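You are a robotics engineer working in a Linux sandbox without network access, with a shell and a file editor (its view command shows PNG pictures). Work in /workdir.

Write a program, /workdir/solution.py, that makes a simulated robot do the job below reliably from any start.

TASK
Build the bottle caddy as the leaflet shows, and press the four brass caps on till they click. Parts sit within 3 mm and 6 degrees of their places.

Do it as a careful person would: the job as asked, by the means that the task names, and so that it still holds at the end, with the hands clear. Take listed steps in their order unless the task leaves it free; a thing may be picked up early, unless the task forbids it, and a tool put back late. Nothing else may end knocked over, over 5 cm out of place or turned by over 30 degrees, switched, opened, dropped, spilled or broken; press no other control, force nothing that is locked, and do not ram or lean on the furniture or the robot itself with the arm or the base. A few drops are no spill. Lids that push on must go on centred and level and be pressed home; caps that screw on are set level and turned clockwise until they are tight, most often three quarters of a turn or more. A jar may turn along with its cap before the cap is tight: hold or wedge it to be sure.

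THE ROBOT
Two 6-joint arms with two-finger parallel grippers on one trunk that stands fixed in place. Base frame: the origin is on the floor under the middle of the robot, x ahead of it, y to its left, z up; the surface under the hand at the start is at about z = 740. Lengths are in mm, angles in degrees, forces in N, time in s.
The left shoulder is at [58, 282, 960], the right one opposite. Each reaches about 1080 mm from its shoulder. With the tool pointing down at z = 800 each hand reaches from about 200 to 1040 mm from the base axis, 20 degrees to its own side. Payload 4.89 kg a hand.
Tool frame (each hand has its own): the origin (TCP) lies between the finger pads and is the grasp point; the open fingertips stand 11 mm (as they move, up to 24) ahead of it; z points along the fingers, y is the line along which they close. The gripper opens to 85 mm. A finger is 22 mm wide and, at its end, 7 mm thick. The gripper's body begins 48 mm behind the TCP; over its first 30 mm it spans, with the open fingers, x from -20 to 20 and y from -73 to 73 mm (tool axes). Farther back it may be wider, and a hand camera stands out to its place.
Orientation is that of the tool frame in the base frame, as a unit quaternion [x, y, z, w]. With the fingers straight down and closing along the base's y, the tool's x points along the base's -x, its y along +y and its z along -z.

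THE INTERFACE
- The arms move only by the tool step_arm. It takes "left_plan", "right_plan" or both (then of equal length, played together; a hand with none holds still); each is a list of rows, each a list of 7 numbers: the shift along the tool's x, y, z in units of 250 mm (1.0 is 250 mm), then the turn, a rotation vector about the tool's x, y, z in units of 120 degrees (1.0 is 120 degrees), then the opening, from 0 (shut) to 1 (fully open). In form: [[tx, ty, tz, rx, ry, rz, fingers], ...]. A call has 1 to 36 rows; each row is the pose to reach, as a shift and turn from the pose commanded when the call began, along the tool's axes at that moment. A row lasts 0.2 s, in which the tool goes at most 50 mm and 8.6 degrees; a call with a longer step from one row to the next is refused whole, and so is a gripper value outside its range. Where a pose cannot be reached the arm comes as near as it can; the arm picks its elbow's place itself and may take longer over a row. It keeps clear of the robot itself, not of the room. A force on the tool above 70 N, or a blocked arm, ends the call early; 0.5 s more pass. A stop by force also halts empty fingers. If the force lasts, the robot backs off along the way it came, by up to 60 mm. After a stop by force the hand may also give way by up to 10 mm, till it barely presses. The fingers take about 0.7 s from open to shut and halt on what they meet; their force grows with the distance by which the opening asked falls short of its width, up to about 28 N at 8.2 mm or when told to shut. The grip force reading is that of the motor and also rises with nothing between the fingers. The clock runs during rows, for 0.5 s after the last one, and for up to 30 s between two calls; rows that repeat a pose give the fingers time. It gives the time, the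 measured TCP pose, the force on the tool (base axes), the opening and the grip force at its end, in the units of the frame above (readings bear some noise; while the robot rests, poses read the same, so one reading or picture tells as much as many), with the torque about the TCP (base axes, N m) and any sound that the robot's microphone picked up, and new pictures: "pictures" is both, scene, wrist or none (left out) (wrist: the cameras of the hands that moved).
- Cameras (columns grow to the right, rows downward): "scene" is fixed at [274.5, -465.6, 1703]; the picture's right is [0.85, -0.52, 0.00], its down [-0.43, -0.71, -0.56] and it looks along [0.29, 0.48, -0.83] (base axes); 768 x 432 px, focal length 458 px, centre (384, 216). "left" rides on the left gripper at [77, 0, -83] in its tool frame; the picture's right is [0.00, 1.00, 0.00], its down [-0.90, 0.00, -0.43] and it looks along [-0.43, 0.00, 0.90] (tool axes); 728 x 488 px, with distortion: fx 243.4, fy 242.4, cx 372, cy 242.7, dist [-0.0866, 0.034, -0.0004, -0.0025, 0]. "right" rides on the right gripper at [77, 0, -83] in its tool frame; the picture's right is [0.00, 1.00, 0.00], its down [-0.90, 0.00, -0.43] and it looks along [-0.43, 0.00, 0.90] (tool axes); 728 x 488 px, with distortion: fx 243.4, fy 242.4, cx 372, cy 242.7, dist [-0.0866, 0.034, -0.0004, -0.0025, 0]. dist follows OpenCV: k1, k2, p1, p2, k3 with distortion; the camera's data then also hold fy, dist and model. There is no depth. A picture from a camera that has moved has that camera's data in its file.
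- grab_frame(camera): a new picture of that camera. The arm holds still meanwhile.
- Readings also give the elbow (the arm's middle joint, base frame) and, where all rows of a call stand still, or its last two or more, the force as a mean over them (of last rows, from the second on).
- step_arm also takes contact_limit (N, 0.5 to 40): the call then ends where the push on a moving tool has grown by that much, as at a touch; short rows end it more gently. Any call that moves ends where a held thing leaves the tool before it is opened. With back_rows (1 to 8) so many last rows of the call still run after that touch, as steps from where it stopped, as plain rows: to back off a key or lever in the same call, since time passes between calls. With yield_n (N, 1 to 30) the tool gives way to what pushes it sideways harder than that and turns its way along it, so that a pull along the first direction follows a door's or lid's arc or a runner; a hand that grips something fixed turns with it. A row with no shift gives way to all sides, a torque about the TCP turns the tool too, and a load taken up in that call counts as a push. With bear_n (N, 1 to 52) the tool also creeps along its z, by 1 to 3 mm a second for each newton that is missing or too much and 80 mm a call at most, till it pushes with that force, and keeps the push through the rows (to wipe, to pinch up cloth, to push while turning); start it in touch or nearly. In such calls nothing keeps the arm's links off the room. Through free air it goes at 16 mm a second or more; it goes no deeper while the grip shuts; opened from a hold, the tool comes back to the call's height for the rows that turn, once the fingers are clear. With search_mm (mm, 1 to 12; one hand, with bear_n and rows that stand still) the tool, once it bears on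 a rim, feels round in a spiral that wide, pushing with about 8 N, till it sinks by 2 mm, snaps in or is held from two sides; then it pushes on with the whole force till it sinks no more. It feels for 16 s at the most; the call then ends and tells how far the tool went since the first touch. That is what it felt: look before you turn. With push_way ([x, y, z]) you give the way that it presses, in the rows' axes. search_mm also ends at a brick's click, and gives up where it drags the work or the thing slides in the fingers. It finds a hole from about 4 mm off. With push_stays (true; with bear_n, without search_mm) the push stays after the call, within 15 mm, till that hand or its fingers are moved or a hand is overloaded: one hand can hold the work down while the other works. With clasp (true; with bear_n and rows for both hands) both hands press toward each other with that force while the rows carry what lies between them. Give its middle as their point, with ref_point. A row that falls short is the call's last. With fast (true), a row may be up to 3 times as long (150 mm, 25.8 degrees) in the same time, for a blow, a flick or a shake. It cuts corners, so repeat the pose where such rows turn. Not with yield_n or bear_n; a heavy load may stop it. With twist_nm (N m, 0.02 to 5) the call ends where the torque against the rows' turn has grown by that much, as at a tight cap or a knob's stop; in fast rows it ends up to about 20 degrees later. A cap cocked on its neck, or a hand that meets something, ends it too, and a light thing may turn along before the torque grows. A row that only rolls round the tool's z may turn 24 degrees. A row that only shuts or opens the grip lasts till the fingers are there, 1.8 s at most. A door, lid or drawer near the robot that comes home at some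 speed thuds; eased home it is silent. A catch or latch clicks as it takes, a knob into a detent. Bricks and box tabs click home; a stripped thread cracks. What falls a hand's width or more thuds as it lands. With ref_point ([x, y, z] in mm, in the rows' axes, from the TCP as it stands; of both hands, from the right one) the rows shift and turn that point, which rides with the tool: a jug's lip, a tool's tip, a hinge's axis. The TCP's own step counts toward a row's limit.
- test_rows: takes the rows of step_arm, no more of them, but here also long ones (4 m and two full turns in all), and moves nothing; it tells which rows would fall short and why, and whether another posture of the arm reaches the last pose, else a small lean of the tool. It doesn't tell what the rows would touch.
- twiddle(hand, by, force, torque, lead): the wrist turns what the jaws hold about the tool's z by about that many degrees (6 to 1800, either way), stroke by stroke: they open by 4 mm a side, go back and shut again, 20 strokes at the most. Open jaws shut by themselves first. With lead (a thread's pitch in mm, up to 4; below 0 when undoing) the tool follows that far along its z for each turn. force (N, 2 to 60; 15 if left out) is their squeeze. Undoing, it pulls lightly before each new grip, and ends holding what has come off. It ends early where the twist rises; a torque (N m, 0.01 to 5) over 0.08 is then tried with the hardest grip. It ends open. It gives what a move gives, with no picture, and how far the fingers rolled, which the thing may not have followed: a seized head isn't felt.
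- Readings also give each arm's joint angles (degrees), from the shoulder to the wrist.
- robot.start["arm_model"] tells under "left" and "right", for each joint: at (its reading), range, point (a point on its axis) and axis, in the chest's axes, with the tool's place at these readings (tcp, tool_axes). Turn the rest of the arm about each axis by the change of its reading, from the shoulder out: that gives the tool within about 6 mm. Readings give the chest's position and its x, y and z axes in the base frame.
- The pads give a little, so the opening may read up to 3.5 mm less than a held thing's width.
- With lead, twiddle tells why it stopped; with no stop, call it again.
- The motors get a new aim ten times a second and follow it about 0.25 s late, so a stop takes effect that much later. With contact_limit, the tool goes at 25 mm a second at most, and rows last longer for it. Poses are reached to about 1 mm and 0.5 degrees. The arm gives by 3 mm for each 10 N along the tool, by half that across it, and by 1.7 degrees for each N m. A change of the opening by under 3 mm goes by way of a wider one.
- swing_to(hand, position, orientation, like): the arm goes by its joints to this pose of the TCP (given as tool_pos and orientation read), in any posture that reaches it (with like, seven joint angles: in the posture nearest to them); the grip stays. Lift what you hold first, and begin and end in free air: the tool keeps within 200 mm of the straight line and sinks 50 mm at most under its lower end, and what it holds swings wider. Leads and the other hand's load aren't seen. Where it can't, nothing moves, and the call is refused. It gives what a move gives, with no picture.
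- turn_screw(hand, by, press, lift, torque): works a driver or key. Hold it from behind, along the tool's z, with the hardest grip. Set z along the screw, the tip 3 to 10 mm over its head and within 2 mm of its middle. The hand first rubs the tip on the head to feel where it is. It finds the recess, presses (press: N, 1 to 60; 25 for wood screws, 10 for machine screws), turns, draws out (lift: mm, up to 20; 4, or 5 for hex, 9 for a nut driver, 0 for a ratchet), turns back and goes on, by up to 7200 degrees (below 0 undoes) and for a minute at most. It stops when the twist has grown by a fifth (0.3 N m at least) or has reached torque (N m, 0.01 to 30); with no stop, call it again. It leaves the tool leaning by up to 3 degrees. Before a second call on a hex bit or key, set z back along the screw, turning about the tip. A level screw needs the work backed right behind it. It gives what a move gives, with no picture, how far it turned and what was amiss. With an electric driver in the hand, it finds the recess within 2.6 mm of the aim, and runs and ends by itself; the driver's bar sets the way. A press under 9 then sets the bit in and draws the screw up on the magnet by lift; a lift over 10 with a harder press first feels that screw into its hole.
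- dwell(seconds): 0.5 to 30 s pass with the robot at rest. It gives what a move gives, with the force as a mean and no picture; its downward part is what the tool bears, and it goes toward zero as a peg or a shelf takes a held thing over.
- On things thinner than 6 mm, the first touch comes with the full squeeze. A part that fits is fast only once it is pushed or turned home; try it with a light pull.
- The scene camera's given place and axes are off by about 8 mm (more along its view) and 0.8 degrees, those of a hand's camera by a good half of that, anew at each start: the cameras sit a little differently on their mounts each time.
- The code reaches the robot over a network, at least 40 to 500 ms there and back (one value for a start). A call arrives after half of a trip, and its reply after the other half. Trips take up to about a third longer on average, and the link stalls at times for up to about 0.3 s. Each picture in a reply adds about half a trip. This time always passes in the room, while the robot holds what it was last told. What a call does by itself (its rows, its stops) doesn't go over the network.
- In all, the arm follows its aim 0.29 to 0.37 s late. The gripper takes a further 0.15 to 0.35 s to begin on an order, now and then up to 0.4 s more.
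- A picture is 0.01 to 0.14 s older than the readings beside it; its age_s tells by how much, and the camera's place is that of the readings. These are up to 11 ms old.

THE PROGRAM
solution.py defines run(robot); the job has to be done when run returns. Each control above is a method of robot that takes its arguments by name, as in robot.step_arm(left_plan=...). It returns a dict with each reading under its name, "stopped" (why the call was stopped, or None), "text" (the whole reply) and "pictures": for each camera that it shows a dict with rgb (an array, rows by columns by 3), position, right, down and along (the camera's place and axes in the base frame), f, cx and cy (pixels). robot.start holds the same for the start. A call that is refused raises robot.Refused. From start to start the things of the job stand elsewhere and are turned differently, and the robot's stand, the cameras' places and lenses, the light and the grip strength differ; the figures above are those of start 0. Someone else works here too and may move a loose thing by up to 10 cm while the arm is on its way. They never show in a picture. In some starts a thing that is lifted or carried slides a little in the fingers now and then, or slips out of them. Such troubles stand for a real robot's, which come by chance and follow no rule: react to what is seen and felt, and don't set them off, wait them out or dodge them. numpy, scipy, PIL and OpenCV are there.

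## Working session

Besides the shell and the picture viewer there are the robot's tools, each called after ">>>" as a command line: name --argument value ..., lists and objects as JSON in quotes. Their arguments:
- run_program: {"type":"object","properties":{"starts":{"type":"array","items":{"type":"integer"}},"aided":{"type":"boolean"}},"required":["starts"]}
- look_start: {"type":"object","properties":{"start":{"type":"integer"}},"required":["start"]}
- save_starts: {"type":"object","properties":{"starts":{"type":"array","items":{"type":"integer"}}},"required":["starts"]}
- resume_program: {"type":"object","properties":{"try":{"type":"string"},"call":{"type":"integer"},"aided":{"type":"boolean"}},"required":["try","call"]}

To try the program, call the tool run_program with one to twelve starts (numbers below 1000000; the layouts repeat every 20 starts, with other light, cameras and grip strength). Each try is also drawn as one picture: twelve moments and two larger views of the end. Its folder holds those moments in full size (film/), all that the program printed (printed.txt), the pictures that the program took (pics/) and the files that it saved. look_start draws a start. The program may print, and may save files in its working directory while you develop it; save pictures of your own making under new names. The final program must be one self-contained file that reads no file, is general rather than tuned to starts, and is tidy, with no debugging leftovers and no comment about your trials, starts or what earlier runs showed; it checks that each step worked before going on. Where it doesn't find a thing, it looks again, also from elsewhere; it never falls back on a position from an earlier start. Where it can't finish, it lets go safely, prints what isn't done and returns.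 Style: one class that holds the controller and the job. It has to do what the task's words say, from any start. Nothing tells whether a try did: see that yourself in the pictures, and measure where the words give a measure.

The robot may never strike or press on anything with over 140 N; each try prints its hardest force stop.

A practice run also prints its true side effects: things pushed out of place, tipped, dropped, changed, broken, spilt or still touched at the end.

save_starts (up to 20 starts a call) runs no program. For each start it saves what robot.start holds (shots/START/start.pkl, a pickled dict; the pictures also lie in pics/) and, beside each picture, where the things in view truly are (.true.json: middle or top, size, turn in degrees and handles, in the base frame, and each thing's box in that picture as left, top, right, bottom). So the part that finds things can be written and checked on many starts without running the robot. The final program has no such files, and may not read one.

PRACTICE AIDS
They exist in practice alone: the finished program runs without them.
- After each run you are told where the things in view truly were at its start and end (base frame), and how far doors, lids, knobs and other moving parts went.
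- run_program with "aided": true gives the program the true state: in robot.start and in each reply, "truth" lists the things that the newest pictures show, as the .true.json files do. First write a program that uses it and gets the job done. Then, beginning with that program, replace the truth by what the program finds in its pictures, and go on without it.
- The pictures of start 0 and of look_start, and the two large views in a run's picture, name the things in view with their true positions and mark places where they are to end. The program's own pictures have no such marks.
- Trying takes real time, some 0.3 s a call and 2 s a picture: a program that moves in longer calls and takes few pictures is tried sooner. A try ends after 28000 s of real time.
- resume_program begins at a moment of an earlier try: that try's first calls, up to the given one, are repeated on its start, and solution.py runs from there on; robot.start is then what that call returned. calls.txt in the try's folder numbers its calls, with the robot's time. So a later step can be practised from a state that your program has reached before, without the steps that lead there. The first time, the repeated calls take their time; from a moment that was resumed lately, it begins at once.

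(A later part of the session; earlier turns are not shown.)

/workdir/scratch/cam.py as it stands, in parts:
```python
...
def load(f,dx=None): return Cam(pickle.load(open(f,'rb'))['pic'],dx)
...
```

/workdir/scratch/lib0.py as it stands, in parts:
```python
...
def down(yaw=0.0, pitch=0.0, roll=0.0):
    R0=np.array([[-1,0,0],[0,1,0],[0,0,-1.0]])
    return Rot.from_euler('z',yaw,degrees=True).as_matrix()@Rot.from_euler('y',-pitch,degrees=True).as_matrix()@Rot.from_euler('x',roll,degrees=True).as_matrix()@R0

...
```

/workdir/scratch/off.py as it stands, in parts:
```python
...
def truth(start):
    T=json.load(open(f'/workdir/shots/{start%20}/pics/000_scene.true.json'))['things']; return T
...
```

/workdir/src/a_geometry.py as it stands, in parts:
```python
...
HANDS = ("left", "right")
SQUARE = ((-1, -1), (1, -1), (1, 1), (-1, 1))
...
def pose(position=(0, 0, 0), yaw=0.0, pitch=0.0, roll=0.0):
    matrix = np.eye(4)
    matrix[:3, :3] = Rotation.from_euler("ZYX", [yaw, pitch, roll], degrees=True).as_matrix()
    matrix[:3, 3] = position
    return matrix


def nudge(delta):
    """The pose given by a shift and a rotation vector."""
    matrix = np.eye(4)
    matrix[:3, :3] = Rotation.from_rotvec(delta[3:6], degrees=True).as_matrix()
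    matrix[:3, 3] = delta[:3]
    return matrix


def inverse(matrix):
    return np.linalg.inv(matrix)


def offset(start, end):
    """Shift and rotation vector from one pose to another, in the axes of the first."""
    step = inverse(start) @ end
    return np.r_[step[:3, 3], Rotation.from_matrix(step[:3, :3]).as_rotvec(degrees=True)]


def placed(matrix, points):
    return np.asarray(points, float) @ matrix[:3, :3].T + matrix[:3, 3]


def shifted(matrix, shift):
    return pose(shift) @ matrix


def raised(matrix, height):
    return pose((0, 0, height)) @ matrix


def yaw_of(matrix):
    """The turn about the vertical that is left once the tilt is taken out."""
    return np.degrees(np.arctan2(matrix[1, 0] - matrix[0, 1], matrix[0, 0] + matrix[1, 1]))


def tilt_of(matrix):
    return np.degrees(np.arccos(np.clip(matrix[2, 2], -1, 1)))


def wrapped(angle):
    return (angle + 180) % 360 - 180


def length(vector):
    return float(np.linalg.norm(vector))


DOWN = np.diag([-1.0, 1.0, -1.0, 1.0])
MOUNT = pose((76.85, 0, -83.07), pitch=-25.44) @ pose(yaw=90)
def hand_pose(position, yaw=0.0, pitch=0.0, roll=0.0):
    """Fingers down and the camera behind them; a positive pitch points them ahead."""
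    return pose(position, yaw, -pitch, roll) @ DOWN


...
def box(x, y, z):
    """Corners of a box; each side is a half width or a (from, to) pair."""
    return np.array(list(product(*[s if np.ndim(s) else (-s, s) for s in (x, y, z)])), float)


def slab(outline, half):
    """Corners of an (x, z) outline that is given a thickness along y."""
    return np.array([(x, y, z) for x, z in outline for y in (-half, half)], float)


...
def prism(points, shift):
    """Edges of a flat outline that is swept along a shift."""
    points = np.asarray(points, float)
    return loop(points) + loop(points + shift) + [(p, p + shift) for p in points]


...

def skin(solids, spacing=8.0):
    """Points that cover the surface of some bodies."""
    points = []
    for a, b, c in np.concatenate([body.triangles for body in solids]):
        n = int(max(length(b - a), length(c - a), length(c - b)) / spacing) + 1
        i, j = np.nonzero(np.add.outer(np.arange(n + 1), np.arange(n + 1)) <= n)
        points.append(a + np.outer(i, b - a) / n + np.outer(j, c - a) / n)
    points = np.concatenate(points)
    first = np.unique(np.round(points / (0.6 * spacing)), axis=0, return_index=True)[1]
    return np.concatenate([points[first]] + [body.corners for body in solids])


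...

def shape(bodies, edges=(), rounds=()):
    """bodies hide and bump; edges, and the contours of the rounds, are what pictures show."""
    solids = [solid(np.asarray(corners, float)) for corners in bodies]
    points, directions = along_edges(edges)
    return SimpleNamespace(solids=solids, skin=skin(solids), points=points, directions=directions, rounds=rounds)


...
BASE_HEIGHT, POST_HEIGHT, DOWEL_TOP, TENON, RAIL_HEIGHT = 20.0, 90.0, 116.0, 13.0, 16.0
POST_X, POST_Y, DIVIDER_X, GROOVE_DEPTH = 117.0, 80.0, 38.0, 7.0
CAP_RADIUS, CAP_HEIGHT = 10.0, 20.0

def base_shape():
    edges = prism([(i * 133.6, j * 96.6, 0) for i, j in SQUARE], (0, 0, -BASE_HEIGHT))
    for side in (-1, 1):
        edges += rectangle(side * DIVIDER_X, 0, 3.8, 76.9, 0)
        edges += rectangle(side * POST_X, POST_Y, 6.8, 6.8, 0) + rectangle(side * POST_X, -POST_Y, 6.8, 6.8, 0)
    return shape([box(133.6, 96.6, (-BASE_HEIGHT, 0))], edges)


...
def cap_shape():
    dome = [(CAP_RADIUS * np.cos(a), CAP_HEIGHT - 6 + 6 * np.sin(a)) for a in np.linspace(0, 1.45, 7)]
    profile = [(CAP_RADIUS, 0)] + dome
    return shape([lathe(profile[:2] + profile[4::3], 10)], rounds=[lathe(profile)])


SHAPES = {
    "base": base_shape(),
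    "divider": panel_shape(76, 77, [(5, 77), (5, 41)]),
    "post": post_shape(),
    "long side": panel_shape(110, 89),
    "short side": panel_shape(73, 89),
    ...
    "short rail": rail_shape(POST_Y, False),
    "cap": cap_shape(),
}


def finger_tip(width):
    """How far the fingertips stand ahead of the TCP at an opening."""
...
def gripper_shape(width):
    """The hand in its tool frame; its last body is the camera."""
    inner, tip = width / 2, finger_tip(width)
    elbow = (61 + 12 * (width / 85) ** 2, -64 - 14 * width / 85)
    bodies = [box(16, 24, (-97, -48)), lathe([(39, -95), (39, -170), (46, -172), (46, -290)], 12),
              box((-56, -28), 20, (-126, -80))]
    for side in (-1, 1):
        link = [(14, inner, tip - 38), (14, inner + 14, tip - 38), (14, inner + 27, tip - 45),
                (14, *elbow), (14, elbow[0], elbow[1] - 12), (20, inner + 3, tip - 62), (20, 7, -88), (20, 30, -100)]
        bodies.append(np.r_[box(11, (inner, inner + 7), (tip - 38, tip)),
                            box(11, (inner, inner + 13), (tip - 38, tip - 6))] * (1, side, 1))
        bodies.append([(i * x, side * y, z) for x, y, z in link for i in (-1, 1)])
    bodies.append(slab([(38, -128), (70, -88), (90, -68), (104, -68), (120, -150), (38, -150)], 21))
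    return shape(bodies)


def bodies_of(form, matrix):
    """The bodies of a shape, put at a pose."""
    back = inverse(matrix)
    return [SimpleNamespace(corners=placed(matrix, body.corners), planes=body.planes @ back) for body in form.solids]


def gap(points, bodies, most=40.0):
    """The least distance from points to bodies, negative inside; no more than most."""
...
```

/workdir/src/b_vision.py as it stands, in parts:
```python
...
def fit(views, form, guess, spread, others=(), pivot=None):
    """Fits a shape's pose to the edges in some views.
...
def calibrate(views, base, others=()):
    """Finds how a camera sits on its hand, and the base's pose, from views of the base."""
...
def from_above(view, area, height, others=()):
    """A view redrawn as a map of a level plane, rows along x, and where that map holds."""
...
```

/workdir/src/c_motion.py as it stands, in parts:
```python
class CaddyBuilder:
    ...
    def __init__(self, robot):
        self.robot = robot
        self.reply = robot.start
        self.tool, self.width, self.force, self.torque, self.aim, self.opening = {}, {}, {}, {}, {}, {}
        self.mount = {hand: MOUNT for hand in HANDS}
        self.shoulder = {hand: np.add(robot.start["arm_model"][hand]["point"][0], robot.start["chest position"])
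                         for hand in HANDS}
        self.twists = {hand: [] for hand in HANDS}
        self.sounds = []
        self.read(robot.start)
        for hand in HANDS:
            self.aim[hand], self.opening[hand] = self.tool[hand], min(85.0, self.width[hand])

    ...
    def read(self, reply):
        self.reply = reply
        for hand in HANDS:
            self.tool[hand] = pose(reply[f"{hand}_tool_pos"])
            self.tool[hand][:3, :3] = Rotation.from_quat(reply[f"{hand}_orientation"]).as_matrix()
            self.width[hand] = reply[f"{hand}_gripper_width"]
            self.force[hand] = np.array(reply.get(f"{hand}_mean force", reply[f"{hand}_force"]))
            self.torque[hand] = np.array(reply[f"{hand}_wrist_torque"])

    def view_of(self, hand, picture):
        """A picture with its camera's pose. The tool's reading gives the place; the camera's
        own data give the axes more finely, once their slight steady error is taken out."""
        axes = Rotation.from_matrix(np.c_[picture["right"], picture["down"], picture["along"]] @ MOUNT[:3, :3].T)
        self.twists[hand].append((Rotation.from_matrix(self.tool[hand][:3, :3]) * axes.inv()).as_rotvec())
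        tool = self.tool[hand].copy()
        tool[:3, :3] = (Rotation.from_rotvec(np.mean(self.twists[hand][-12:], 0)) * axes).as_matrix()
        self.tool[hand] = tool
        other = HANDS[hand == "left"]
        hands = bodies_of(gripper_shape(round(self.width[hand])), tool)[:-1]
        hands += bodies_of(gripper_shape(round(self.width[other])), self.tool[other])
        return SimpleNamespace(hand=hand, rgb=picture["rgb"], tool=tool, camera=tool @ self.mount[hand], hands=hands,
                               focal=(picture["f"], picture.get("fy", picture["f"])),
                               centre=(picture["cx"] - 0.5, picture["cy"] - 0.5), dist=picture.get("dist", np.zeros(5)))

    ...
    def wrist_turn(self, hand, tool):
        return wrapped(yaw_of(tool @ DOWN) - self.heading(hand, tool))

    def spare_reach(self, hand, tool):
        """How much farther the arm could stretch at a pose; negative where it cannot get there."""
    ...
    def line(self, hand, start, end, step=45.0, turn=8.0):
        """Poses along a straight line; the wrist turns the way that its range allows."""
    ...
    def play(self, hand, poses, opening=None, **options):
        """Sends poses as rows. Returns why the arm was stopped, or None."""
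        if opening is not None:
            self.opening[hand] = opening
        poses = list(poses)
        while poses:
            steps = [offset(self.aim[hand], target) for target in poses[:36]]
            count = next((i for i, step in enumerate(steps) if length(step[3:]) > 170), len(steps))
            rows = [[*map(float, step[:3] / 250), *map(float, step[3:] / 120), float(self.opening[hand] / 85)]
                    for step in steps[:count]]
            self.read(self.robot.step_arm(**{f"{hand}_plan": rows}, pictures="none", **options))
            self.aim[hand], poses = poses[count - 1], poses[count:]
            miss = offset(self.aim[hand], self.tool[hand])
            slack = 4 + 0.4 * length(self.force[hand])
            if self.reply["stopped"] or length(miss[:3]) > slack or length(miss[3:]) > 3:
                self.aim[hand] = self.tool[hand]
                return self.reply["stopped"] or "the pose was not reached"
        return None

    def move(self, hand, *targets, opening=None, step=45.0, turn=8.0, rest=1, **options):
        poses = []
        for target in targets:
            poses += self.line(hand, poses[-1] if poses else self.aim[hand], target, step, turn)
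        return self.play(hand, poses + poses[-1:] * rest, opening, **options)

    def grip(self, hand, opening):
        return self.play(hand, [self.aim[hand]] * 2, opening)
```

```bash
cd /workdir && python3 - <<'EOF'
import re
s=open('src/a_geometry.py').read()
s=s.replace('''def length(vector):''','''def levelled(matrix):
    return pose(matrix[:3, 3], yaw_of(matrix))


def length(vector):''')
s=s.replace('''    dome = [(CAP_RADIUS * np.cos(a), CAP_HEIGHT - 6 + 6 * np.sin(a)) for a in np.linspace(0, 1.45, 7)]''','''    dome = [(CAP_RADIUS * np.cos(a), CAP_HEIGHT - 8 + 8 * np.sin(a)) for a in np.linspace(0, 1.45, 7)]''')
s=s.replace('''def base_shape():''','''def block_shape(half_x, half_y, height):
    corners = [(i * half_x, j * half_y, 0) for i, j in SQUARE]
    return shape([box(half_x, half_y, (0, height))], prism(corners, (0, 0, height)))


def base_shape():''')
s=s.replace('''    "cap": cap_shape(),
''','''    "cap": cap_shape(),
    "rack": block_shape(50, 131, 31),
    "stand": block_shape(115, 18, 20),
    "leaflet": shape([slab([(0, 0), (155, 268), (200, 0)], 215)]),
''')
s=s.replace('''def shape(bodies, edges=(), rounds=()):''','''def shape(bodies, edges=(), rounds=(), spacing=8.0):''').replace("skin=skin(solids), points","skin=skin(solids, spacing), points").replace("def skin(solids, spacing=8.0)","def skin(solids, spacing)")
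s=s.replace("    return shape(bodies)\n","    return shape(bodies, spacing=6.0)\n")
open('src/a_geometry.py','w').write(s)
EOF
cat > src/b2_design.py <<'EOF'


# ---------------------------------------------------------------- the leaflet's design

TABLE = 740.0
RACK_PITCH, RACK_FLOOR, STAND_PITCH = 37.0, 10.0, 60.0
CORNERS = [(i * POST_X, j * POST_Y) for i, j in SQUARE]

# The steps in their order, and where on the base the parts of each go.
SEATS = {
    "divider": [pose((side * DIVIDER_X, 0, -GROOVE_DEPTH), 90) for side in (-1, 1)],
    "post": [pose((x, y, 0), 90 * k) for k, (x, y) in enumerate(CORNERS)],
    "long side": [pose((0, side * POST_Y, 0)) for side in (-1, 1)],
    "short side": [pose((side * POST_X, 0, 0), 90) for side in (-1, 1)],
    "handle": [pose()],
    "long rail": [pose((0, side * POST_Y, POST_HEIGHT)) for side in (-1, 1)],
    "short rail": [pose((side * POST_X, 0, POST_HEIGHT), 90) for side in (-1, 1)],
    "cap": [pose((x, y, POST_HEIGHT + RAIL_HEIGHT)) for x, y in CORNERS],
}


def handling(thickness, places, height, entries, turns=(0, 180), symmetry=(0, 180)):
    """How a kind of part is held and fitted. places lie along the part, from its middle toward the
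    camera; entries are the heights over its seat at which it has to find a hole or a pin."""
    grasps = [pose(yaw=turn) @ hand_pose((-place, 0, height)) for turn in turns for place in places]
    return SimpleNamespace(thickness=thickness, grasps=grasps, entries=entries, symmetry=symmetry)


AROUND = tuple(range(0, 360, 30))
HANDLING = {
    "divider": handling(6, [0], 71, [GROOVE_DEPTH]),
    "post": handling(24, [0], 82, [TENON], turns=(0, 90, 180, 270), symmetry=[0]),
    "long side": handling(6, [20], 83, [POST_HEIGHT]),
    "short side": handling(6, [0], 83, [POST_HEIGHT]),
    "handle": handling(9, [0], 194, [89, 36]),
    "long rail": handling(24, [36], 27, [DOWEL_TOP - POST_HEIGHT]),
    "short rail": handling(24, [34], 27, [DOWEL_TOP - POST_HEIGHT - 8]),
    "cap": handling(20, [0], 26.5, [DOWEL_TOP - POST_HEIGHT - RAIL_HEIGHT], turns=AROUND, symmetry=AROUND),
}
END_GRASPS = [pose(yaw=turn) @ hand_pose((-92, 0, 80), pitch=42) for turn in (0, 180)]
PARKED = {"left": hand_pose((420, 520, 1050)), "right": hand_pose((420, -520, 1050))}
SURVEY = {"left": [(520, 130), (680, 380), (470, 470)], "right": [(720, -380), (700, -90), (440, -90), (440, -380)]}
EOF
python3 - <<'EOF'
s=open('/workdir/src/c_motion.py').read()
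s=s.replace('''        self.sounds = []
''','''        self.things = []
        self.load = {hand: None for hand in HANDS}
''')
s=s.replace('''            self.torque[hand] = np.array(reply[f"{hand}_wrist_torque"])
''','''            self.torque[hand] = np.array(reply[f"{hand}_wrist_torque"])
            if self.load[hand]:
                self.load[hand].pose = self.tool[hand] @ self.load[hand].grip
''')
s=s.replace('''        return SimpleNamespace(hand=hand, rgb=picture["rgb"], tool=tool, camera=tool @ self.mount[hand], hands=hands,
''','''        load = self.load[hand]
        return SimpleNamespace(hand=hand, rgb=picture["rgb"], tool=tool, camera=tool @ self.mount[hand], fingers=hands,
                               hands=hands + (bodies_of(load.form, tool @ load.grip) if load else []),
''')
s=s.replace('''            slack = 4 + 0.4 * length(self.force[hand])
            if self.reply["stopped"] or length(miss[:3]) > slack or length(miss[3:]) > 3:
''','''            slack = 6 + 0.4 * length(self.force[hand])
            if self.reply["stopped"] or (not poses and (length(miss[:3]) > slack or length(miss[3:]) > slack)):
''')
s+='''
    def settle(self, hand, target, tolerance=0.35):
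        """Moves to a pose and takes out what the readings show to be left of the error."""
        self.move(hand, target)
        for _ in range(3):
            error = self.tool[hand][:3, 3] - target[:3, 3]
            turn = wrapped(yaw_of(self.tool[hand] @ DOWN) - yaw_of(target @ DOWN))
            if length(error[:2]) < tolerance and abs(turn) < tolerance / 2.5:
                break
            self.move(hand, shifted(self.aim[hand], -0.7 * error) @ pose(yaw=0.7 * turn))

    # ------------------------------------------------------------ getting about

    def add(self, kind, matrix):
        thing = SimpleNamespace(number=len(self.things), kind=kind, form=SHAPES[kind], pose=matrix, grip=None, seat=None)
        self.things.append(thing)
        return thing

    def obstacles(self, *skipped):
        return [body for thing in self.things if thing.grip is None and thing not in skipped
                for body in bodies_of(thing.form, thing.pose)]

    def room(self, hand, tool, bodies):
        """The gap between some bodies or the table, and the hand with its load at a pose."""
        points = gripper_shape(round(max(self.opening[hand], self.width[hand]))).skin
        if self.load[hand]:
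            points = np.r_[points, placed(self.load[hand].grip, self.load[hand].form.skin)]
        points = placed(tool, points)
        return min(gap(points, bodies), points[:, 2].min() - TABLE)

    def within_reach(self, hand, tool, spare=3.0):
        """The pose, drawn toward the shoulder as far as it takes for the arm to get there."""
        inward = (self.shoulder[hand] - tool[:3, 3]) * (1, 1, 0)
        for distance in range(0, 200, 5):
            nearer = shifted(tool, inward * distance / length(inward))
            if self.spare_reach(hand, nearer) >= spare:
                return nearer
        return tool

    def route(self, hand, target):
        """Stops on a free way to a pose: straight there, or up, across and down. None if there is none."""
        start, bodies = self.aim[hand], self.obstacles()

        def free(a, b, margin):
            poses = self.line(hand, a, b, 18, 8)
            return (all(self.spare_reach(hand, tool) > -4 for tool in poses)
                    and all(self.room(hand, tool, bodies) >= margin for tool in poses))

        if free(start, target, 18):
            return [target]
        ends = [min(4, self.room(hand, tool, bodies)) - 2 for tool in (start, target)]
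        for upright, height in product((False, True), np.arange(max(start[2, 3], target[2, 3]), 1200, 20)):
            up, over = (raised(levelled(tool @ DOWN) @ DOWN if upright else tool, height - tool[2, 3])
                        for tool in (start, target))
            up, over = self.within_reach(hand, up, 0), self.within_reach(hand, over, 0)
            if free(up, over, 18) and free(start, up, ends[0]) and free(over, target, ends[1]):
                return [up, over, target]
        return None

    def travel(self, hand, target, opening=None):
        """Goes to a pose by a free way. Tells whether the hand got there."""
        stops = self.route(hand, target)
        if stops is None:
            return False
        poses = []
        for stop in stops:
            here = poses[-1] if poses else self.aim[hand]
            if length(offset(here, stop)) > 0.5 or stop is target:
                poses += self.line(hand, here, stop, 40) + [stop]
        if self.play(hand, poses):
            return False
        return opening is None or abs(opening - self.opening[hand]) < 1 or not self.grip(hand, opening)

    def take_turn(self, hand):
        """Gets the other hand out of the way."""
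        other = HANDS[hand == "left"]
        if length(offset(self.aim[other], PARKED[other])) > 10:
            self.travel(other, PARKED[other])
'''
open('/workdir/src/c_motion.py','w').write(s)
EOF
cat > src/d_job.py <<'EOF'

    # ------------------------------------------------------------ seeing

    def survey(self):
        views = []
        for hand in HANDS:
            self.take_turn(hand)
            for x, y in SURVEY[hand]:
                self.travel(hand, hand_pose((x, y, 1020), pitch=-20))
                views.append(self.look(hand))
        return views

    def calibration_views(self, hand):
        side = 1 if hand == "left" else -1
        centre = self.base.pose[:3, 3]
        x, y, _ = centre - self.shoulder[hand]
        ahead = np.degrees(np.arctan2(y, x))
        views = []
        for yaw, pitch, across, distance in ((0, -15, 150, 220), (0, 25, 0, 190), (0, -15, -150, 220), (0, -38, 0, 180),
                                             (-90, -38, 0, 180), (-90, 0, 0, 110), (90, 0, 0, 110), (90, -38, 0, 180),
                                             (160, -10, 0, 150)):
            tool = hand_pose(centre, ahead + side * yaw, pitch) @ pose((-45, side * across, -distance))
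            for lift in range(0, 150, 30):
                tried = self.within_reach(hand, raised(tool, lift), 10)
                if self.room(hand, tried, self.obstacles()) >= 35 and self.travel(hand, tried):
                    views.append(self.look(hand))
                    break
        return views

    def calibrate_cameras(self):
        for hand in reversed(HANDS):
            self.take_turn(hand)
            found = calibrate(self.calibration_views(hand), self.base.pose, self.obstacles(self.base))
            self.mount[hand], self.base.pose = found.mount, found.pose

    def measure(self, thing, views, spread, point=(0, 0, 0)):
        """Refines a thing's pose from some views, if they bear it out. spread holds about a point of it."""
        found = fit(views, thing.form, thing.pose, spread, self.obstacles(thing), thing.pose @ pose(point))
        found.seen = found.support > 0.5
        if found.seen:
            thing.pose = found.pose
        return found

    def measure_base(self, views):
        before = self.base.pose
        found = self.measure(self.base, views, (3, 3, 0, 0, 0, 1.5))
        for thing in self.things:
            if thing.seat is not None:
                thing.pose = self.base.pose @ inverse(before) @ thing.pose
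        return found.seen

    def measure_grip(self, hand, view):
        """Where the part sits between the pads; they leave it three ways to slide."""
        part = self.load[hand]
        bare = SimpleNamespace(**{**vars(view), "hands": view.fingers})
        found = fit([bare], part.form, view.tool @ part.grip, (2.5, 0.2, 2.5, 0.2, 2.5, 0.2), (), view.tool)
        found.grip = inverse(view.tool) @ found.pose
        return found

    # ------------------------------------------------------------ planning

    def opening_for(self, part):
        return HANDLING[part.kind].thickness + (14 if part.kind not in ("post", "cap") else 16)

    def cost_at(self, hand, tool, opening, bodies, lift):
        """How awkward it is to hold the hand at a pose and above it; infinite if it cannot be done."""
        spare = min(self.spare_reach(hand, raised(tool, height)) for height in (0, lift))
        if spare < 2:
            return np.inf
        points = gripper_shape(round(opening)).skin
        room = min(gap(placed(raised(tool, height), points), bodies, 25) for height in (0, 30, 70))
        if room < 2:
            return np.inf
        return (self.wrist_turn(hand, tool) / 90) ** 2 + 20 / spare + 25 / room

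    def plan(self, part, goal, grasps=None):
        """The handiest way to bring a part from where it is to a pose, or None."""
        how, bodies, opening = HANDLING[part.kind], self.obstacles(part), self.opening_for(part)
        costs, best = {}, None

        def cost(hand, tool, lift):
            key = (hand, lift, *(tool[:3].round(1) + 0.0).flat)
            if key not in costs:
                costs[key] = self.cost_at(hand, tool, opening, bodies, lift)
            return costs[key]

        for hand, grasp, turn in product(HANDS, grasps or how.grasps, how.symmetry):
            total = cost(hand, levelled(part.pose) @ grasp, 50)
            if total < np.inf:
                total += cost(hand, goal @ pose(yaw=turn) @ grasp, how.entries[0] + 15)
            if total < (best.cost if best else np.inf):
                best = SimpleNamespace(part=part, hand=hand, grasp=grasp, turn=turn, cost=total)
        return best

    # ------------------------------------------------------------ handling

    def grasp_pose(self, part, grasp):
        """The hand's pose for a grasp; a part that leans is taken as if it stood straight under it."""
        return pose(placed(part.pose, grasp[:3, 3]), yaw_of(part.pose)) @ pose(-grasp[:3, 3]) @ grasp

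    def pick(self, hand, part, grasp):
        top = (0, 0, part.form.skin[:, 2].max())
        spread = (3, 3, 0.5, 0, 0, 0) if part.kind == "cap" else (3, 3, 0.5, 0, 0, 2) if "rail" in part.kind else (3, 3, 0.5, 1, 0.3, 2)
        self.take_turn(hand)
        views = []
        for height in (110, 55):
            above = self.within_reach(hand, raised(self.grasp_pose(part, grasp), height))
            self.travel(hand, above, self.opening_for(part))
            views.append(self.look(hand))
            self.measure(part, views, spread, top)
        target = self.grasp_pose(part, grasp)
        self.move(hand, raised(target, 45))
        self.settle(hand, raised(target, 30), 0.8)
        if self.move(hand, raised(self.aim[hand], -30), contact_limit=5):
            return False
        self.grip(hand, 0)
        if abs(self.width[hand] - HANDLING[part.kind].thickness) > 3:
            return False
        slid = offset(self.tool[hand], self.grasp_pose(part, grasp)) * (1, 0, 1, 0, 1, 0)
        part.grip, self.load[hand] = nudge(slid) @ inverse(grasp), part
        part.first_sight = self.measure_grip(hand, self.look(hand)).grip
        part.first_grip = part.grip
        self.move(hand, raised(self.aim[hand], 35), step=12)
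        return True

    def anchors(self, kind, seat):
        """The built parts that a part is to slide into or onto, each with the point of it that counts."""
        if kind == "handle":
            return [(thing, (0, 0, 77)) for thing in self.things if thing.kind == "divider"]
        if kind in ("divider", "post"):
            return []
        posts = sorted((thing for thing in self.things if thing.kind == "post"),
                       key=lambda post: length(post.seat[:2, 3] - seat[:2, 3]))
        height = POST_HEIGHT if "side" in kind else DOWEL_TOP
        return [(post, (0, 0, height)) for post in posts[:1 if kind == "cap" else 2]]

    def goal_for(self, kind, seat):
        """A seat's pose in the room, moved to suit the way that its anchors really stand."""
        goal, anchors = self.base.pose @ seat, self.anchors(kind, seat)
        if not anchors:
            return goal
        meant = np.array([placed(self.base.pose @ thing.seat, point) for thing, point in anchors])
        real = np.array([placed(thing.pose, point) for thing, point in anchors])
        turn = wrapped(np.degrees(np.angle(complex(*(real[-1] - real[0])[:2])) - np.angle(complex(*(meant[-1] - meant[0])[:2]))))
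        return shifted(goal, (real - meant).mean(0) * (1, 1, 0)) @ pose(yaw=turn)

    def update_grip(self, hand, view):
        part = self.load[hand]
        found = self.measure_grip(hand, view)
        if found.support > 0.5:
            part.grip = found.grip
        return found

    def aim_at(self, hand, seat):
        """Carries the load to its seat, and measures the caddy and the grip from there."""
        part = self.load[hand]
        entry = HANDLING[part.kind].entries[0]
        views = []
        for across, height in ((70, 70), (0, 14)):
            tool = raised(self.goal_for(part.kind, seat), entry + height) @ inverse(part.grip)
            aside = [self.within_reach(hand, tool @ pose((0, side * across, 0))) for side in (-1, 1)]
            aside.sort(key=lambda view: length(view[:2, 3] - self.base.pose[:2, 3]) * (-1 if self.anchors(part.kind, seat) else 1))
            any(self.travel(hand, view) for view in aside)
            views.append(self.look(hand))
            self.update_grip(hand, views[-1])
            self.measure_base(views)
            for thing, point in self.anchors(part.kind, seat):
                self.measure(thing, views, (1, 1, 0.05, 0.7, 0.7, 1), point)
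        return self.goal_for(part.kind, seat)

    def height_over(self, hand, goal):
        return self.load[hand].pose[2, 3] - goal[2, 3]

    def insert(self, hand, goal, entries):
        """Lowers the load onto its seat, pecking round where it meets a rim."""
        part = self.load[hand]
        for entry in entries:
            for along, across in ((0, 0), (0, 0), (0, 0.6), (0, -0.6), (0.8, 0), (-0.8, 0), (0.8, 0.6), (-0.8, -0.6), (0.8, -0.6), (-0.8, 0.6),
                                  (0, 1.2), (0, -1.2), (1.6, 0), (-1.6, 0)):
                tool = goal @ pose((along, across, 0)) @ inverse(part.grip)
                self.move(hand, raised(tool, entry + 2), contact_limit=8) if self.height_over(hand, goal) > entry + 20 else None
                self.settle(hand, raised(tool, entry + 2))
                rest = self.force[hand][2]
                self.move(hand, raised(self.aim[hand], -4.5), step=1.5, rest=3)
                if self.force[hand][2] - rest < 2:
                    break
                self.move(hand, raised(self.aim[hand], 4.5))
                self.update_grip(hand, self.look(hand))
            else:
                return False
        if self.height_over(hand, goal) > 6:
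            self.move(hand, raised(self.aim[hand], 4 - self.height_over(hand, goal)), contact_limit=8)
        for _ in range(8):
            self.move(hand, raised(self.aim[hand], -1.5), rest=2)
            if self.force[hand][2] - rest > 3:
                break
        return abs(self.height_over(hand, goal)) < 2.5

    def release(self, hand):
        part = self.load[hand]
        part.grip = self.load[hand] = None
        self.grip(hand, self.opening_for(part))
        self.move(hand, raised(self.aim[hand], 50), step=20)

    def press_cap(self, hand, goal):
        for force in (15, 25, 35, 45):
            self.play(hand, [self.aim[hand]] * 8, bear_n=force)
            self.aim[hand] = self.tool[hand]

    def install(self, kind, seat):
        loose = [thing for thing in self.things if thing.kind == kind and thing.seat is None]
        plans = [plan for plan in (self.plan(part, self.base.pose @ seat) for part in loose) if plan]
        if not plans and kind == "long side":
            plan = self.plan(loose[0], self.vacated, END_GRASPS)
            self.pick(plan.hand, plan.part, plan.grasp)
            goal = self.vacated @ pose(yaw=plan.turn)
            self.travel(plan.hand, raised(goal, 35) @ inverse(plan.part.grip))
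            self.update_grip(plan.hand, self.look(plan.hand))
            self.insert(plan.hand, goal, [21])
            self.release(plan.hand)
            plans = [plan for plan in (self.plan(part, self.base.pose @ seat) for part in loose) if plan]
        if not plans:
            return False
        plan = min(plans, key=lambda plan: plan.cost)
        hand, part, seat = plan.hand, plan.part, seat @ pose(yaw=plan.turn)
        self.vacated = levelled(part.pose)
        if not self.pick(hand, part, plan.grasp):
            return False
        goal = self.aim_at(hand, seat)
        done = self.insert(hand, goal, HANDLING[kind].entries)
        if kind == "cap":
            self.press_cap(hand, goal)
            done = True
        if not done:
            return False
        self.release(hand)
        part.seat = seat
        view = self.look(hand)
        self.measure_base([view])
        self.measure(part, [view], (1, 1, 1, 0.5, 0.5, 0.5), (0, 0, part.form.skin[:, 2].max()))
        return True

    def build(self):
        self.find_all(self.survey())
        self.calibrate_cameras()
        for kind, seats in SEATS.items():
            for seat in sorted(seats, key=lambda seat: -length((self.base.pose @ seat)[:3, 3] - self.shoulder["right"])):
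                if not self.install(kind, seat):
                    print("failed", kind)
                    return
EOF
cat > src/dev_log.py <<'EOF'


import pickle as _pickle, time as _time, traceback as _tb
def _K(t): return {'corner post':'post','slotted divider':'divider','handle board':'handle','caddy base':'base'}.get(t['name'],t['name'])
def _P(t): return pose((*t['centre'][:2],t['foot_top_z'][0]+(13 if 'post' in t['name'] else 20 if 'base' in t['name'] else 0)),t['yaw'])
def _f(a,n=1): return '['+' '.join('%.*f'%(n,x) for x in np.ravel(a))+']'
class Dev(CaddyBuilder):
    def __init__(self, robot):
        self.metas=[]; self.tag=''; self.verbose=True; self.truth=None; self.goal=None; self.states={}; self.calls=0
        np.set_printoptions(precision=2,suppress=True,linewidth=200)
        super().__init__(robot)
    def look(self,hand):
        r=self.robot.grab_frame(camera=hand); self.truth=r.get('truth'); self.calls+=1
        return self.view_of(hand,r['pictures'][hand])
    def view_of(self,hand,picture):
        v=super().view_of(hand,picture)
        m={k:x for k,x in vars(v).items() if k!='rgb'}; m['tag']=self.tag; m['time']=self.reply['time']; m['width']=self.width[hand]; m['truth']=self.truth
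        m['things']=[(t.kind,t.pose,t.grip,t.seat) for t in self.things]
        v.index=len(self.metas); self.metas.append(m)
        print('  view',v.index,hand)
        L=self.load[hand]
        if L and self.truth:
            c=placed(L.pose,(L.form.skin.min(0)+L.form.skin.max(0))/2)
            T=sorted((t for t in self.truth if _K(t)==L.kind),key=lambda t:length(c-t['centre']))
            if T: print('     truth of load in tool axes',_f(v.tool[:3,:3].T@(T[0]['centre']-c)),'tilt',T[0].get('tilt'),'own tilt %.1f'%tilt_of(L.pose))
        return v
    def play(self,hand,poses,opening=None,**o):
        r=super().play(hand,poses,opening,**o)
        extra={k:v for k,v in self.reply.items() if not k.startswith(('left','right','chest')) and k not in('text','pictures','truth','time','stopped')}
        rel=''
        if self.goal is not None and self.load[hand]: rel='rel '+_f(offset(self.goal,self.load[hand].pose),2)
        print('   ',hand[0],self.reply['time'],len(poses),_f(self.tool[hand][:3,3]),'yaw %.1f'%yaw_of(self.tool[hand]@DOWN),'d',_f(self.tool[hand][:3,3]-poses[-1][:3,3]),'F',_f(self.force[hand]),'T',_f(self.torque[hand],2),'w',self.width[hand],rel,r or '',extra or '',o or '')
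        if r=='the pose was not reached' or 'bear_n' in o: print('      TEXT',self.reply['text'][:300].replace('\n',' | '))
        return r
    def route(self,hand,target):
        t=_time.time();r=super().route(hand,target)
        if r is None or _time.time()-t>2: print('  route',hand,_f(target[:3,3]),r and len(r),'%.1fs'%(_time.time()-t))
        return r
    def measure(self,thing,views,spread,point=(0,0,0)):
        b=thing.pose;f=super().measure(thing,views,spread,point)
        print('  measure',thing.kind,thing.number,'d',_f(offset(b@pose(point),f.pose@pose(point)),2),'err',_f(f.error,2),'n %d sup %.2f'%(f.count,f.support),
              'vs seat '+_f(offset(self.base.pose@thing.seat@pose(point),f.pose@pose(point)),2) if thing.seat is not None else '')
        return f
    def measure_grip(self,hand,view):
        f=super().measure_grip(hand,view)
        print('  grip d',_f(offset(np.eye(4),f.grip@inverse(self.load[hand].grip)),2),'err',_f(f.error,2),'n %d sup %.2f'%(f.count,f.support))
        return f
    def insert(self,hand,goal,*a,**k):
        self.goal=goal; print('  INSERT',self.load[hand].kind)
        r=super().insert(hand,goal,*a,**k); self.goal=None; print('  INSERTED',r)
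        return r
    def install(self,kind,seat):
        self.tag=kind; print('== INSTALL',kind,_f(seat[:3,3],0),'t',self.reply['time'])
        self.states[self.reply['time']]=_pickle.dumps(dict(mount=self.mount,aim=self.aim,opening=self.opening,twists=self.twists,things=[(t.kind,t.pose,t.seat) for t in self.things]))
        return super().install(kind,seat)
    def survey(self):
        self.tag='survey'; return super().survey()
    def calibrate_cameras(self):
        self.tag='cal'; super().calibrate_cameras()
        for h in HANDS: print('mount',h,_f(offset(MOUNT,self.mount[h]),2))
        print('base',_f(self.base.pose[:3,3],2),yaw_of(self.base.pose))
    def save(self):
        _pickle.dump(self.metas,open('metas.pkl','wb')); _pickle.dump(self.states,open('states.pkl','wb'))
        print('='*1600)
EOF
cat > src/dev_aided.py <<'EOF'

class Aided(Dev):
    def find_all(self,views):
        T=list(self.robot.start['truth'])
        for m in self.metas:
            for t in m['truth'] or []:
                if not any(u['name']==t['name'] and length(np.subtract(u['centre'],t['centre']))<15 for u in T): T.append(t)
        for t in T: self.add(_K(t),_P(t))
        self.base=[t for t in self.things if t.kind=='base'][0]
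        x,y,_=[t for t in self.things if t.kind=='handle'][0].pose[:3,3]
        self.add('rack',pose((x,y-111,740))); self.add('stand',pose((x,y-617,740))); self.add('leaflet',pose((x+245,y-532,740)))
        G=[]
        for v in views:
            m,kn=from_above(v,((250,900),(-530,250)),750,self.obstacles())
            G.append(np.where(kn,(m[...,1]-m[...,2])/(m.sum(2)+30),np.nan))
        g=np.nan_to_num(np.nanmedian(G,0)); g=cv2.blur(g,(5,5))
        for _ in range(4):
            i,j=np.unravel_index(g.argmax(),g.shape); print('cap',250+2*i,-530+2*j,g.max())
            self.add('cap',pose((250+2*i,-530+2*j,740))); g[max(0,i-12):i+13,max(0,j-12):j+13]=0
        print([(t.number,t.kind) for t in self.things])

def run(robot):
    c=Aided(robot)
    try: c.build()
    except Exception: print(_tb.format_exc())
    finally: c.save()
EOF
cat > build.sh <<'EOF'
cd /workdir/src; cat a_geometry.py b_vision.py b2_design.py c_motion.py d_job.py "$@" > ../solution.py; cd ..; python3 -c "import solution"
EOF
sh build.sh dev_log.py dev_aided.py; python3 -c "
import solution as S; print(len(S.gripper_shape(20).skin), {k:len(v.skin) for k,v in S.SHAPES.items()})"
```

```text
8389 {'base': 3920, 'divider': 882, 'post': 328, 'long side': 1360, 'short side': 1006, 'handle': 2740, 'long rail': 604, 'short rail': 471, 'cap': 93, 'rack': 2080, 'stand': 824, 'leaflet': 11848}
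```

```bash
cd /workdir/scratch && cat > mock.py <<'EOF'
from off import *
import solution as S,time,io,contextlib
from scipy.spatial.transform import Rotation as R
class Robot:
    class Refused(Exception): pass
    def __init__(s,n):
        s.start=pickle.load(open(f'/workdir/shots/{n}/start.pkl','rb')); s.start['truth']=truth(n); s.r=dict(s.start); s.t=0
        s.T={}
        for h in S.HANDS:
            s.T[h]=S.pose(s.r[h+'_tool_pos']); s.T[h][:3,:3]=R.from_quat(s.r[h+'_orientation']).as_matrix()
    def step_arm(s,pictures=None,**k):
        for h in S.HANDS:
            if h+'_plan' in k:
                rows=np.array(k[h+'_plan']); prev=np.eye(4); assert 1<=len(rows)<=36
                for row in rows:
                    n=S.nudge(np.r_[row[:3]*250,row[3:6]*120]); d=S.offset(prev,n); prev=n
                    assert S.length(d[:3])<=50 and S.length(d[3:])<=8.6,d
                s.T[h]=s.T[h]@n; s.t+=0.2*len(rows)+0.8
                s.r[h+'_tool_pos']=s.T[h][:3,3].copy(); s.r[h+'_orientation']=R.from_matrix(s.T[h][:3,:3]).as_quat()
                s.r[h+'_gripper_width']=max(rows[-1,6]*85,s.thick)
        s.r['time']=round(s.t,1); s.r['stopped']=None
        return dict(s.r)
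    thick=0
    def grab_frame(s,camera):
        C=s.T[camera]@S.MOUNT; p=dict(s.start['pictures'][camera]); p.update(right=C[:3,0],down=C[:3,1],along=C[:3,2]); s.t+=0.3
        return {'pictures':{camera:p}}
S.fit=lambda views,form,guess,spread,*a,**k: SimpleNamespace(pose=guess,error=np.zeros(6),count=100,support=1.0)
S.calibrate=lambda views,base,o: (print('NCAL',len(views)),SimpleNamespace(mount=S.MOUNT,pose=base,support=1))[1]
class M(S.Aided):
    def find_all(s,views):
        super().find_all(views)
        rnd=np.random.default_rng(1)
        for t in s.things:
            if t.kind=='cap':
                for _ in range(999):
                    t.pose=S.pose((rnd.uniform(330,760),rnd.uniform(-480,60),740))
                    if S.gap(S.placed(t.pose,t.form.skin),s.obstacles(t),60)>30: break
    def pick(s,hand,part,grasp):
        s.robot.thick=S.HANDLING[part.kind].thickness; s.log.append(part.kind[0]+part.kind.split()[-1][0]+':'+hand[0]); return super().pick(hand,part,grasp)
    def insert(s,hand,goal,entries):
        s.move(hand,goal@S.inverse(s.load[hand].grip)); return True
    def press_cap(s,*a): pass
for n in map(int,sys.argv[1:]):
    r=Robot(n);c=M(r);c.log=[];t=time.time();out=io.StringIO()
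    with contextlib.redirect_stdout(out): c.build()
    L=[l for l in out.getvalue().split('\n') if 'NCAL' in l or 'failed' in l or ('route' in l and 'None' in l)]
    open(f'mock{n}.txt','w').write(out.getvalue())
    print(n,'%.0fs cpu'%(time.time()-t),'sim %.0f'%r.t,len(c.metas),' '.join(c.log),L,flush=True)
EOF
(python3 mock.py 0 1 2 3 4 5 6 7 8 9 2>&1 | grep -v -i 'warn\|nanmedian' > m1.txt &  python3 mock.py 10 11 12 13 14 15 16 17 18 19 2>&1 | grep -v -i 'warn\|nanmedian' > m2.txt; wait); cat m1.txt m2.txt | cut -c1-400
```

```text
0 3s cpu sim 113 31 dd:l ['NCAL 9', 'NCAL 9', 'failed divider']
1 2s cpu sim 113 31 dd:l ['NCAL 9', 'NCAL 9', 'failed divider']
2 3s cpu sim 112 31 dd:l ['NCAL 9', 'NCAL 9', 'failed divider']
3 3s cpu sim 112 31 dd:l ['NCAL 9', 'NCAL 9', 'failed divider']
4 2s cpu sim 112 31 dd:l ['NCAL 9', 'NCAL 9', 'failed divider']
5 2s cpu sim 112 31 dd:l ['NCAL 9', 'NCAL 9', 'failed divider']
6 2s cpu sim 112 31 dd:l ['NCAL 9', 'NCAL 9', 'failed divider']
7 3s cpu sim 112 31 dd:l ['NCAL 9', 'NCAL 9', 'failed divider']
8 3s cpu sim 112 30 dd:l ['  route right [733.3 203.4 904.1] None 0.2s', '  route right [733.3 203.4 934.1] None 0.5s', '  route right [733.3 203.4 964.1] None 0.3s', '  route right [733.3 203.4 994.1] None 0.2s', 'NCAL 8', 'NCAL 9', 'failed divider']
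9 2s cpu sim 112 31 dd:l ['NCAL 9', 'NCAL 9', 'failed divider']
10 5s cpu sim 113 30 dd:l ['  route right [764.0 184.3 874.1] None 0.2s', '  route right [764.0 184.3 904.1] None 0.3s', '  route right [764.0 184.3 934.1] None 0.4s', '  route right [764.0 184.3 964.1] None 0.5s', '  route right [764.0 184.3 994.1] None 0.2s', 'NCAL 8', 'NCAL 9', 'failed divider']
11 3s cpu sim 112 31 dd:l ['NCAL 9', 'NCAL 9', 'failed divider']
12 3s cpu sim 114 30 dd:l ['  route right [651.1 322.4 904.1] None 0.2s', '  route right [651.1 322.4 934.1] None 0.2s', '  route right [651.1 322.4 964.1] None 0.3s', '  route right [651.1 322.4 994.1] None 0.5s', 'NCAL 8', 'NCAL 9', 'failed divider']
13 4s cpu sim 114 30 dd:l ['  route right [767.8 256.1 874.1] None 0.4s', '  route right [767.8 256.1 904.1] None 0.2s', '  route right [767.8 256.1 934.1] None 0.2s', '  route right [767.8 256.1 964.1] None 0.3s', '  route right [767.8 256.1 994.1] None 0.3s', 'NCAL 8', 'NCAL 9', 'failed divider']
14 2s cpu sim 113 31 dd:l ['NCAL 9', 'NCAL 9', 'failed divider']
15 3s cpu sim 112 31 dd:l ['NCAL 9', 'NCAL 9', 'failed divider']
16 3s cpu sim 111 31 dd:l ['NCAL 9', 'NCAL 9', 'failed divider']
17 2s cpu sim 113 31 dd:l ['NCAL 9', 'NCAL 9', 'failed divider']
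18 2s cpu sim 112 31 dd:l ['NCAL 9', 'NCAL 9', 'failed divider']
19 1s cpu sim 113 31 dd:l ['NCAL 9', 'NCAL 9', 'failed divider']
```

```bash
cd /workdir/scratch && tail -12 mock0.txt | cut -c1-200; sed -i 's/s.move(hand,goal@S.inverse(s.load\[hand\].grip)); return True/s.move(hand,goal@S.inverse(s.load[hand].grip)); return True/' mock.py; grep -n "def pick" -A3 mock.py
```

```text
    l 108.5 6 [652.3 108.3 845.0] yaw -79.0 d [0.0 -0.0 0.0] F [0.3 0.8 -0.1] T [-0.03 -0.01 0.01] w 6   {'arm_model': {'left': {'at': [0.64, 6.88, 0.0, 106.0, 112.9, 89.98, 0.67], 'range': [[-170.0, 
  view 29 left
  grip d [-0.00 0.00 -0.00 -0.00 -0.00 -0.00] err [0.00 0.00 0.00 0.00 0.00 0.00] n 100 sup 1.00
  measure base 0 d [0.00 -0.00 0.00 0.00 0.00 0.00] err [0.00 0.00 0.00 0.00 0.00 0.00] n 100 sup 1.00 
    l 110.0 2 [652.3 108.3 824.0] yaw -79.0 d [0.0 -0.0 0.0] F [0.3 0.8 -0.1] T [-0.03 -0.01 0.01] w 6   {'arm_model': {'left': {'at': [0.64, 6.88, 0.0, 106.0, 112.9, 89.98, 0.67], 'range': [[-170.0, 
    l 111.2 2 [652.3 108.3 824.0] yaw -79.0 d [0.0 -0.0 0.0] F [0.3 0.8 -0.1] T [-0.03 -0.01 0.01] w 20.0   {'arm_model': {'left': {'at': [0.64, 6.88, 0.0, 106.0, 112.9, 89.98, 0.67], 'range': [[-170.
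    l 112.8 4 [652.3 108.3 874.0] yaw -79.0 d [0.0 -0.0 0.0] F [0.3 0.8 -0.1] T [-0.03 -0.01 0.01] w 20.0   {'arm_model': {'left': {'at': [0.64, 6.88, 0.0, 106.0, 112.9, 89.98, 0.67], 'range': [[-170.
  view 30 left
  measure base 0 d [0.00 -0.00 0.00 0.00 0.00 0.00] err [0.00 0.00 0.00 0.00 0.00 0.00] n 100 sup 1.00 
  measure divider 5 d [-0.00 0.00 0.00 -0.00 -0.00 0.00] err [0.00 0.00 0.00 0.00 0.00 0.00] n 100 sup 1.00 vs seat [0.00 0.00 0.00 -0.00 -0.00 -0.00]
== INSTALL divider [-38 0 -7] t 112.8
failed divider
38:    def pick(s,hand,part,grasp):
39-        s.robot.thick=S.HANDLING[part.kind].thickness; s.log.append(part.kind[0]+part.kind.split()[-1][0]+':'+hand[0]); return super().pick(hand,part,grasp)
40-    def insert(s,hand,goal,entries):
41-        s.move(hand,goal@S.inverse(s.load[hand].grip)); return True
```

```bash
cd /workdir && sed -i 's/"divider": handling(6, \[0\], 71/"divider": handling(6, [0], 79/' src/b2_design.py && sed -i "s/k not in('text','pictures','truth','time','stopped')/k not in('text','pictures','truth','time','stopped','arm_model')/" src/dev_log.py && sh build.sh dev_log.py dev_aided.py && cd scratch && cat > mockall.sh <<'EOF'
cd /workdir/scratch
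(python3 mock.py 0 1 2 3 4 5 6 7 8 9 2>&1 | grep -v -i 'warn\|nanmedian' > m1.txt &  python3 mock.py 10 11 12 13 14 15 16 17 18 19 2>&1 | grep -v -i 'warn\|nanmedian' > m2.txt; wait); cat m1.txt m2.txt | cut -c1-${1:-330}
EOF
sed -i "s/if 'NCAL' in l or 'failed' in l or ('route' in l and 'None' in l)\]/if 'failed' in l or ('route' in l and 'None' in l and out.getvalue().find(l)>out.getvalue().find('INSTALL'))]/" mock.py; sh mockall.sh
```

```text
Traceback (most recent call last):
  File "/workdir/scratch/mock.py", line 45, in <module>
    with contextlib.redirect_stdout(out): c.build()
                                          ~~~~~~~^^
  File "/workdir/solution.py", line 965, in build
    if not self.install(kind, seat):
           ~~~~~~~~~~~~^^^^^^^^^^^^
  File "/workdir/solution.py", line 1022, in install
    return super().install(kind,seat)
           ~~~~~~~~~~~~~~~^^^^^^^^^^^
  File "/workdir/solution.py", line 932, in install
    self.pick(plan.hand, plan.part, plan.grasp)
              ^^^^^^^^^
AttributeError: 'NoneType' object has no attribute 'hand'
Traceback (most recent call last):
  File "/workdir/scratch/mock.py", line 45, in <module>
    with contextlib.redirect_stdout(out): c.build()
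                                          ~~~~~~~^^
  File "/workdir/solution.py", line 965, in build
    if not self.install(kind, seat):
           ~~~~~~~~~~~~^^^^^^^^^^^^
  File "/workdir/solution.py", line 1022, in install
    return super().install(kind,seat)
           ~~~~~~~~~~~~~~~^^^^^^^^^^^
  File "/workdir/solution.py", line 932, in install
    self.pick(plan.hand, plan.part, plan.grasp)
              ^^^^^^^^^
AttributeError: 'NoneType' object has no attribute 'hand'
```

```bash
cd /workdir/scratch && cat > t6.py <<'EOF'
import sys; sys.path.insert(0,'/workdir')
import solution as S, numpy as np
H=S.bodies_of(S.SHAPES['handle'],S.pose((0,37,0)))
def room(g,w,y,B): return min(S.gap(S.placed(S.raised(S.pose((0,y,0))@g,h),S.gripper_shape(w).skin),B,25) for h in (0,30,70))
for w in (14,20):
    print('near',w,[(x,round(room(S.hand_pose((-x,0,83)),w,-37,H),1)) for x in (0,20,40)])
    for pitch in (30,42,50,60):
        print('far',w,pitch,[(x,z,round(room(S.hand_pose((-x,0,z),pitch=pitch),w,0,H),1)) for x in (92,100,106) for z in (80,86)])
EOF
python3 t6.py
```

```text
near 14 [(0, np.float64(8.2)), (20, np.float64(8.2)), (40, np.float64(8.2))]
far 14 30 [(92, 80, np.float64(-1.5)), (92, 86, np.float64(-1.5)), (100, 80, np.float64(2.4)), (100, 86, np.float64(4.5)), (106, 80, np.float64(6.1)), (106, 86, np.float64(7.4))]
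far 14 42 [(92, 80, np.float64(0.6)), (92, 86, np.float64(1.7)), (100, 80, np.float64(4.5)), (100, 86, np.float64(7.1)), (106, 80, np.float64(7.9)), (106, 86, np.float64(11.7))]
far 14 50 [(92, 80, np.float64(0.4)), (92, 86, np.float64(2.6)), (100, 80, np.float64(4.3)), (100, 86, np.float64(7.6)), (106, 80, np.float64(8.2)), (106, 86, np.float64(11.5))]
far 14 60 [(92, 80, np.float64(-1.0)), (92, 86, np.float64(1.0)), (100, 80, np.float64(4.2)), (100, 86, np.float64(6.9)), (106, 80, np.float64(8.5)), (106, 86, np.float64(11.1))]
near 20 [(0, np.float64(7.8)), (20, np.float64(7.8)), (40, np.float64(7.8))]
far 20 30 [(92, 80, np.float64(-4.1)), (92, 86, np.float64(-1.9)), (100, 80, np.float64(1.6)), (100, 86, np.float64(3.7)), (106, 80, np.float64(5.4)), (106, 86, np.float64(7.5))]
far 20 42 [(92, 80, np.float64(-0.2)), (92, 86, np.float64(0.9)), (100, 80, np.float64(3.5)), (100, 86, np.float64(6.2)), (106, 80, np.float64(6.6)), (106, 86, np.float64(9.5))]
far 20 50 [(92, 80, np.float64(-0.2)), (92, 86, np.float64(1.9)), (100, 80, np.float64(3.1)), (100, 86, np.float64(6.3)), (106, 80, np.float64(7.1)), (106, 86, np.float64(9.5))]
far 20 60 [(92, 80, np.float64(-0.9)), (92, 86, np.float64(-0.1)), (100, 80, np.float64(3.0)), (100, 86, np.float64(5.6)), (106, 80, np.float64(7.3)), (106, 86, np.float64(9.5))]
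```

```bash
cd /workdir && sed -i 's/hand_pose((-92, 0, 80), pitch=42)/hand_pose((-100, 0, 84), pitch=45)/' src/b2_design.py && sh build.sh dev_log.py dev_aided.py && sh scratch/mockall.sh
```

```text
Traceback (most recent call last):
  File "/workdir/scratch/mock.py", line 45, in <module>
    with contextlib.redirect_stdout(out): c.build()
                                          ~~~~~~~^^
  File "/workdir/solution.py", line 965, in build
    if not self.install(kind, seat):
           ~~~~~~~~~~~~^^^^^^^^^^^^
  File "/workdir/solution.py", line 1022, in install
    return super().install(kind,seat)
           ~~~~~~~~~~~~~~~^^^^^^^^^^^
  File "/workdir/solution.py", line 932, in install
    self.pick(plan.hand, plan.part, plan.grasp)
              ^^^^^^^^^
AttributeError: 'NoneType' object has no attribute 'hand'
Traceback (most recent call last):
  File "/workdir/scratch/mock.py", line 45, in <module>
    with contextlib.redirect_stdout(out): c.build()
                                          ~~~~~~~^^
  File "/workdir/solution.py", line 965, in build
    if not self.install(kind, seat):
           ~~~~~~~~~~~~^^^^^^^^^^^^
  File "/workdir/solution.py", line 1022, in install
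    return super().install(kind,seat)
           ~~~~~~~~~~~~~~~^^^^^^^^^^^
  File "/workdir/solution.py", line 932, in install
    self.pick(plan.hand, plan.part, plan.grasp)
              ^^^^^^^^^
AttributeError: 'NoneType' object has no attribute 'hand'
```

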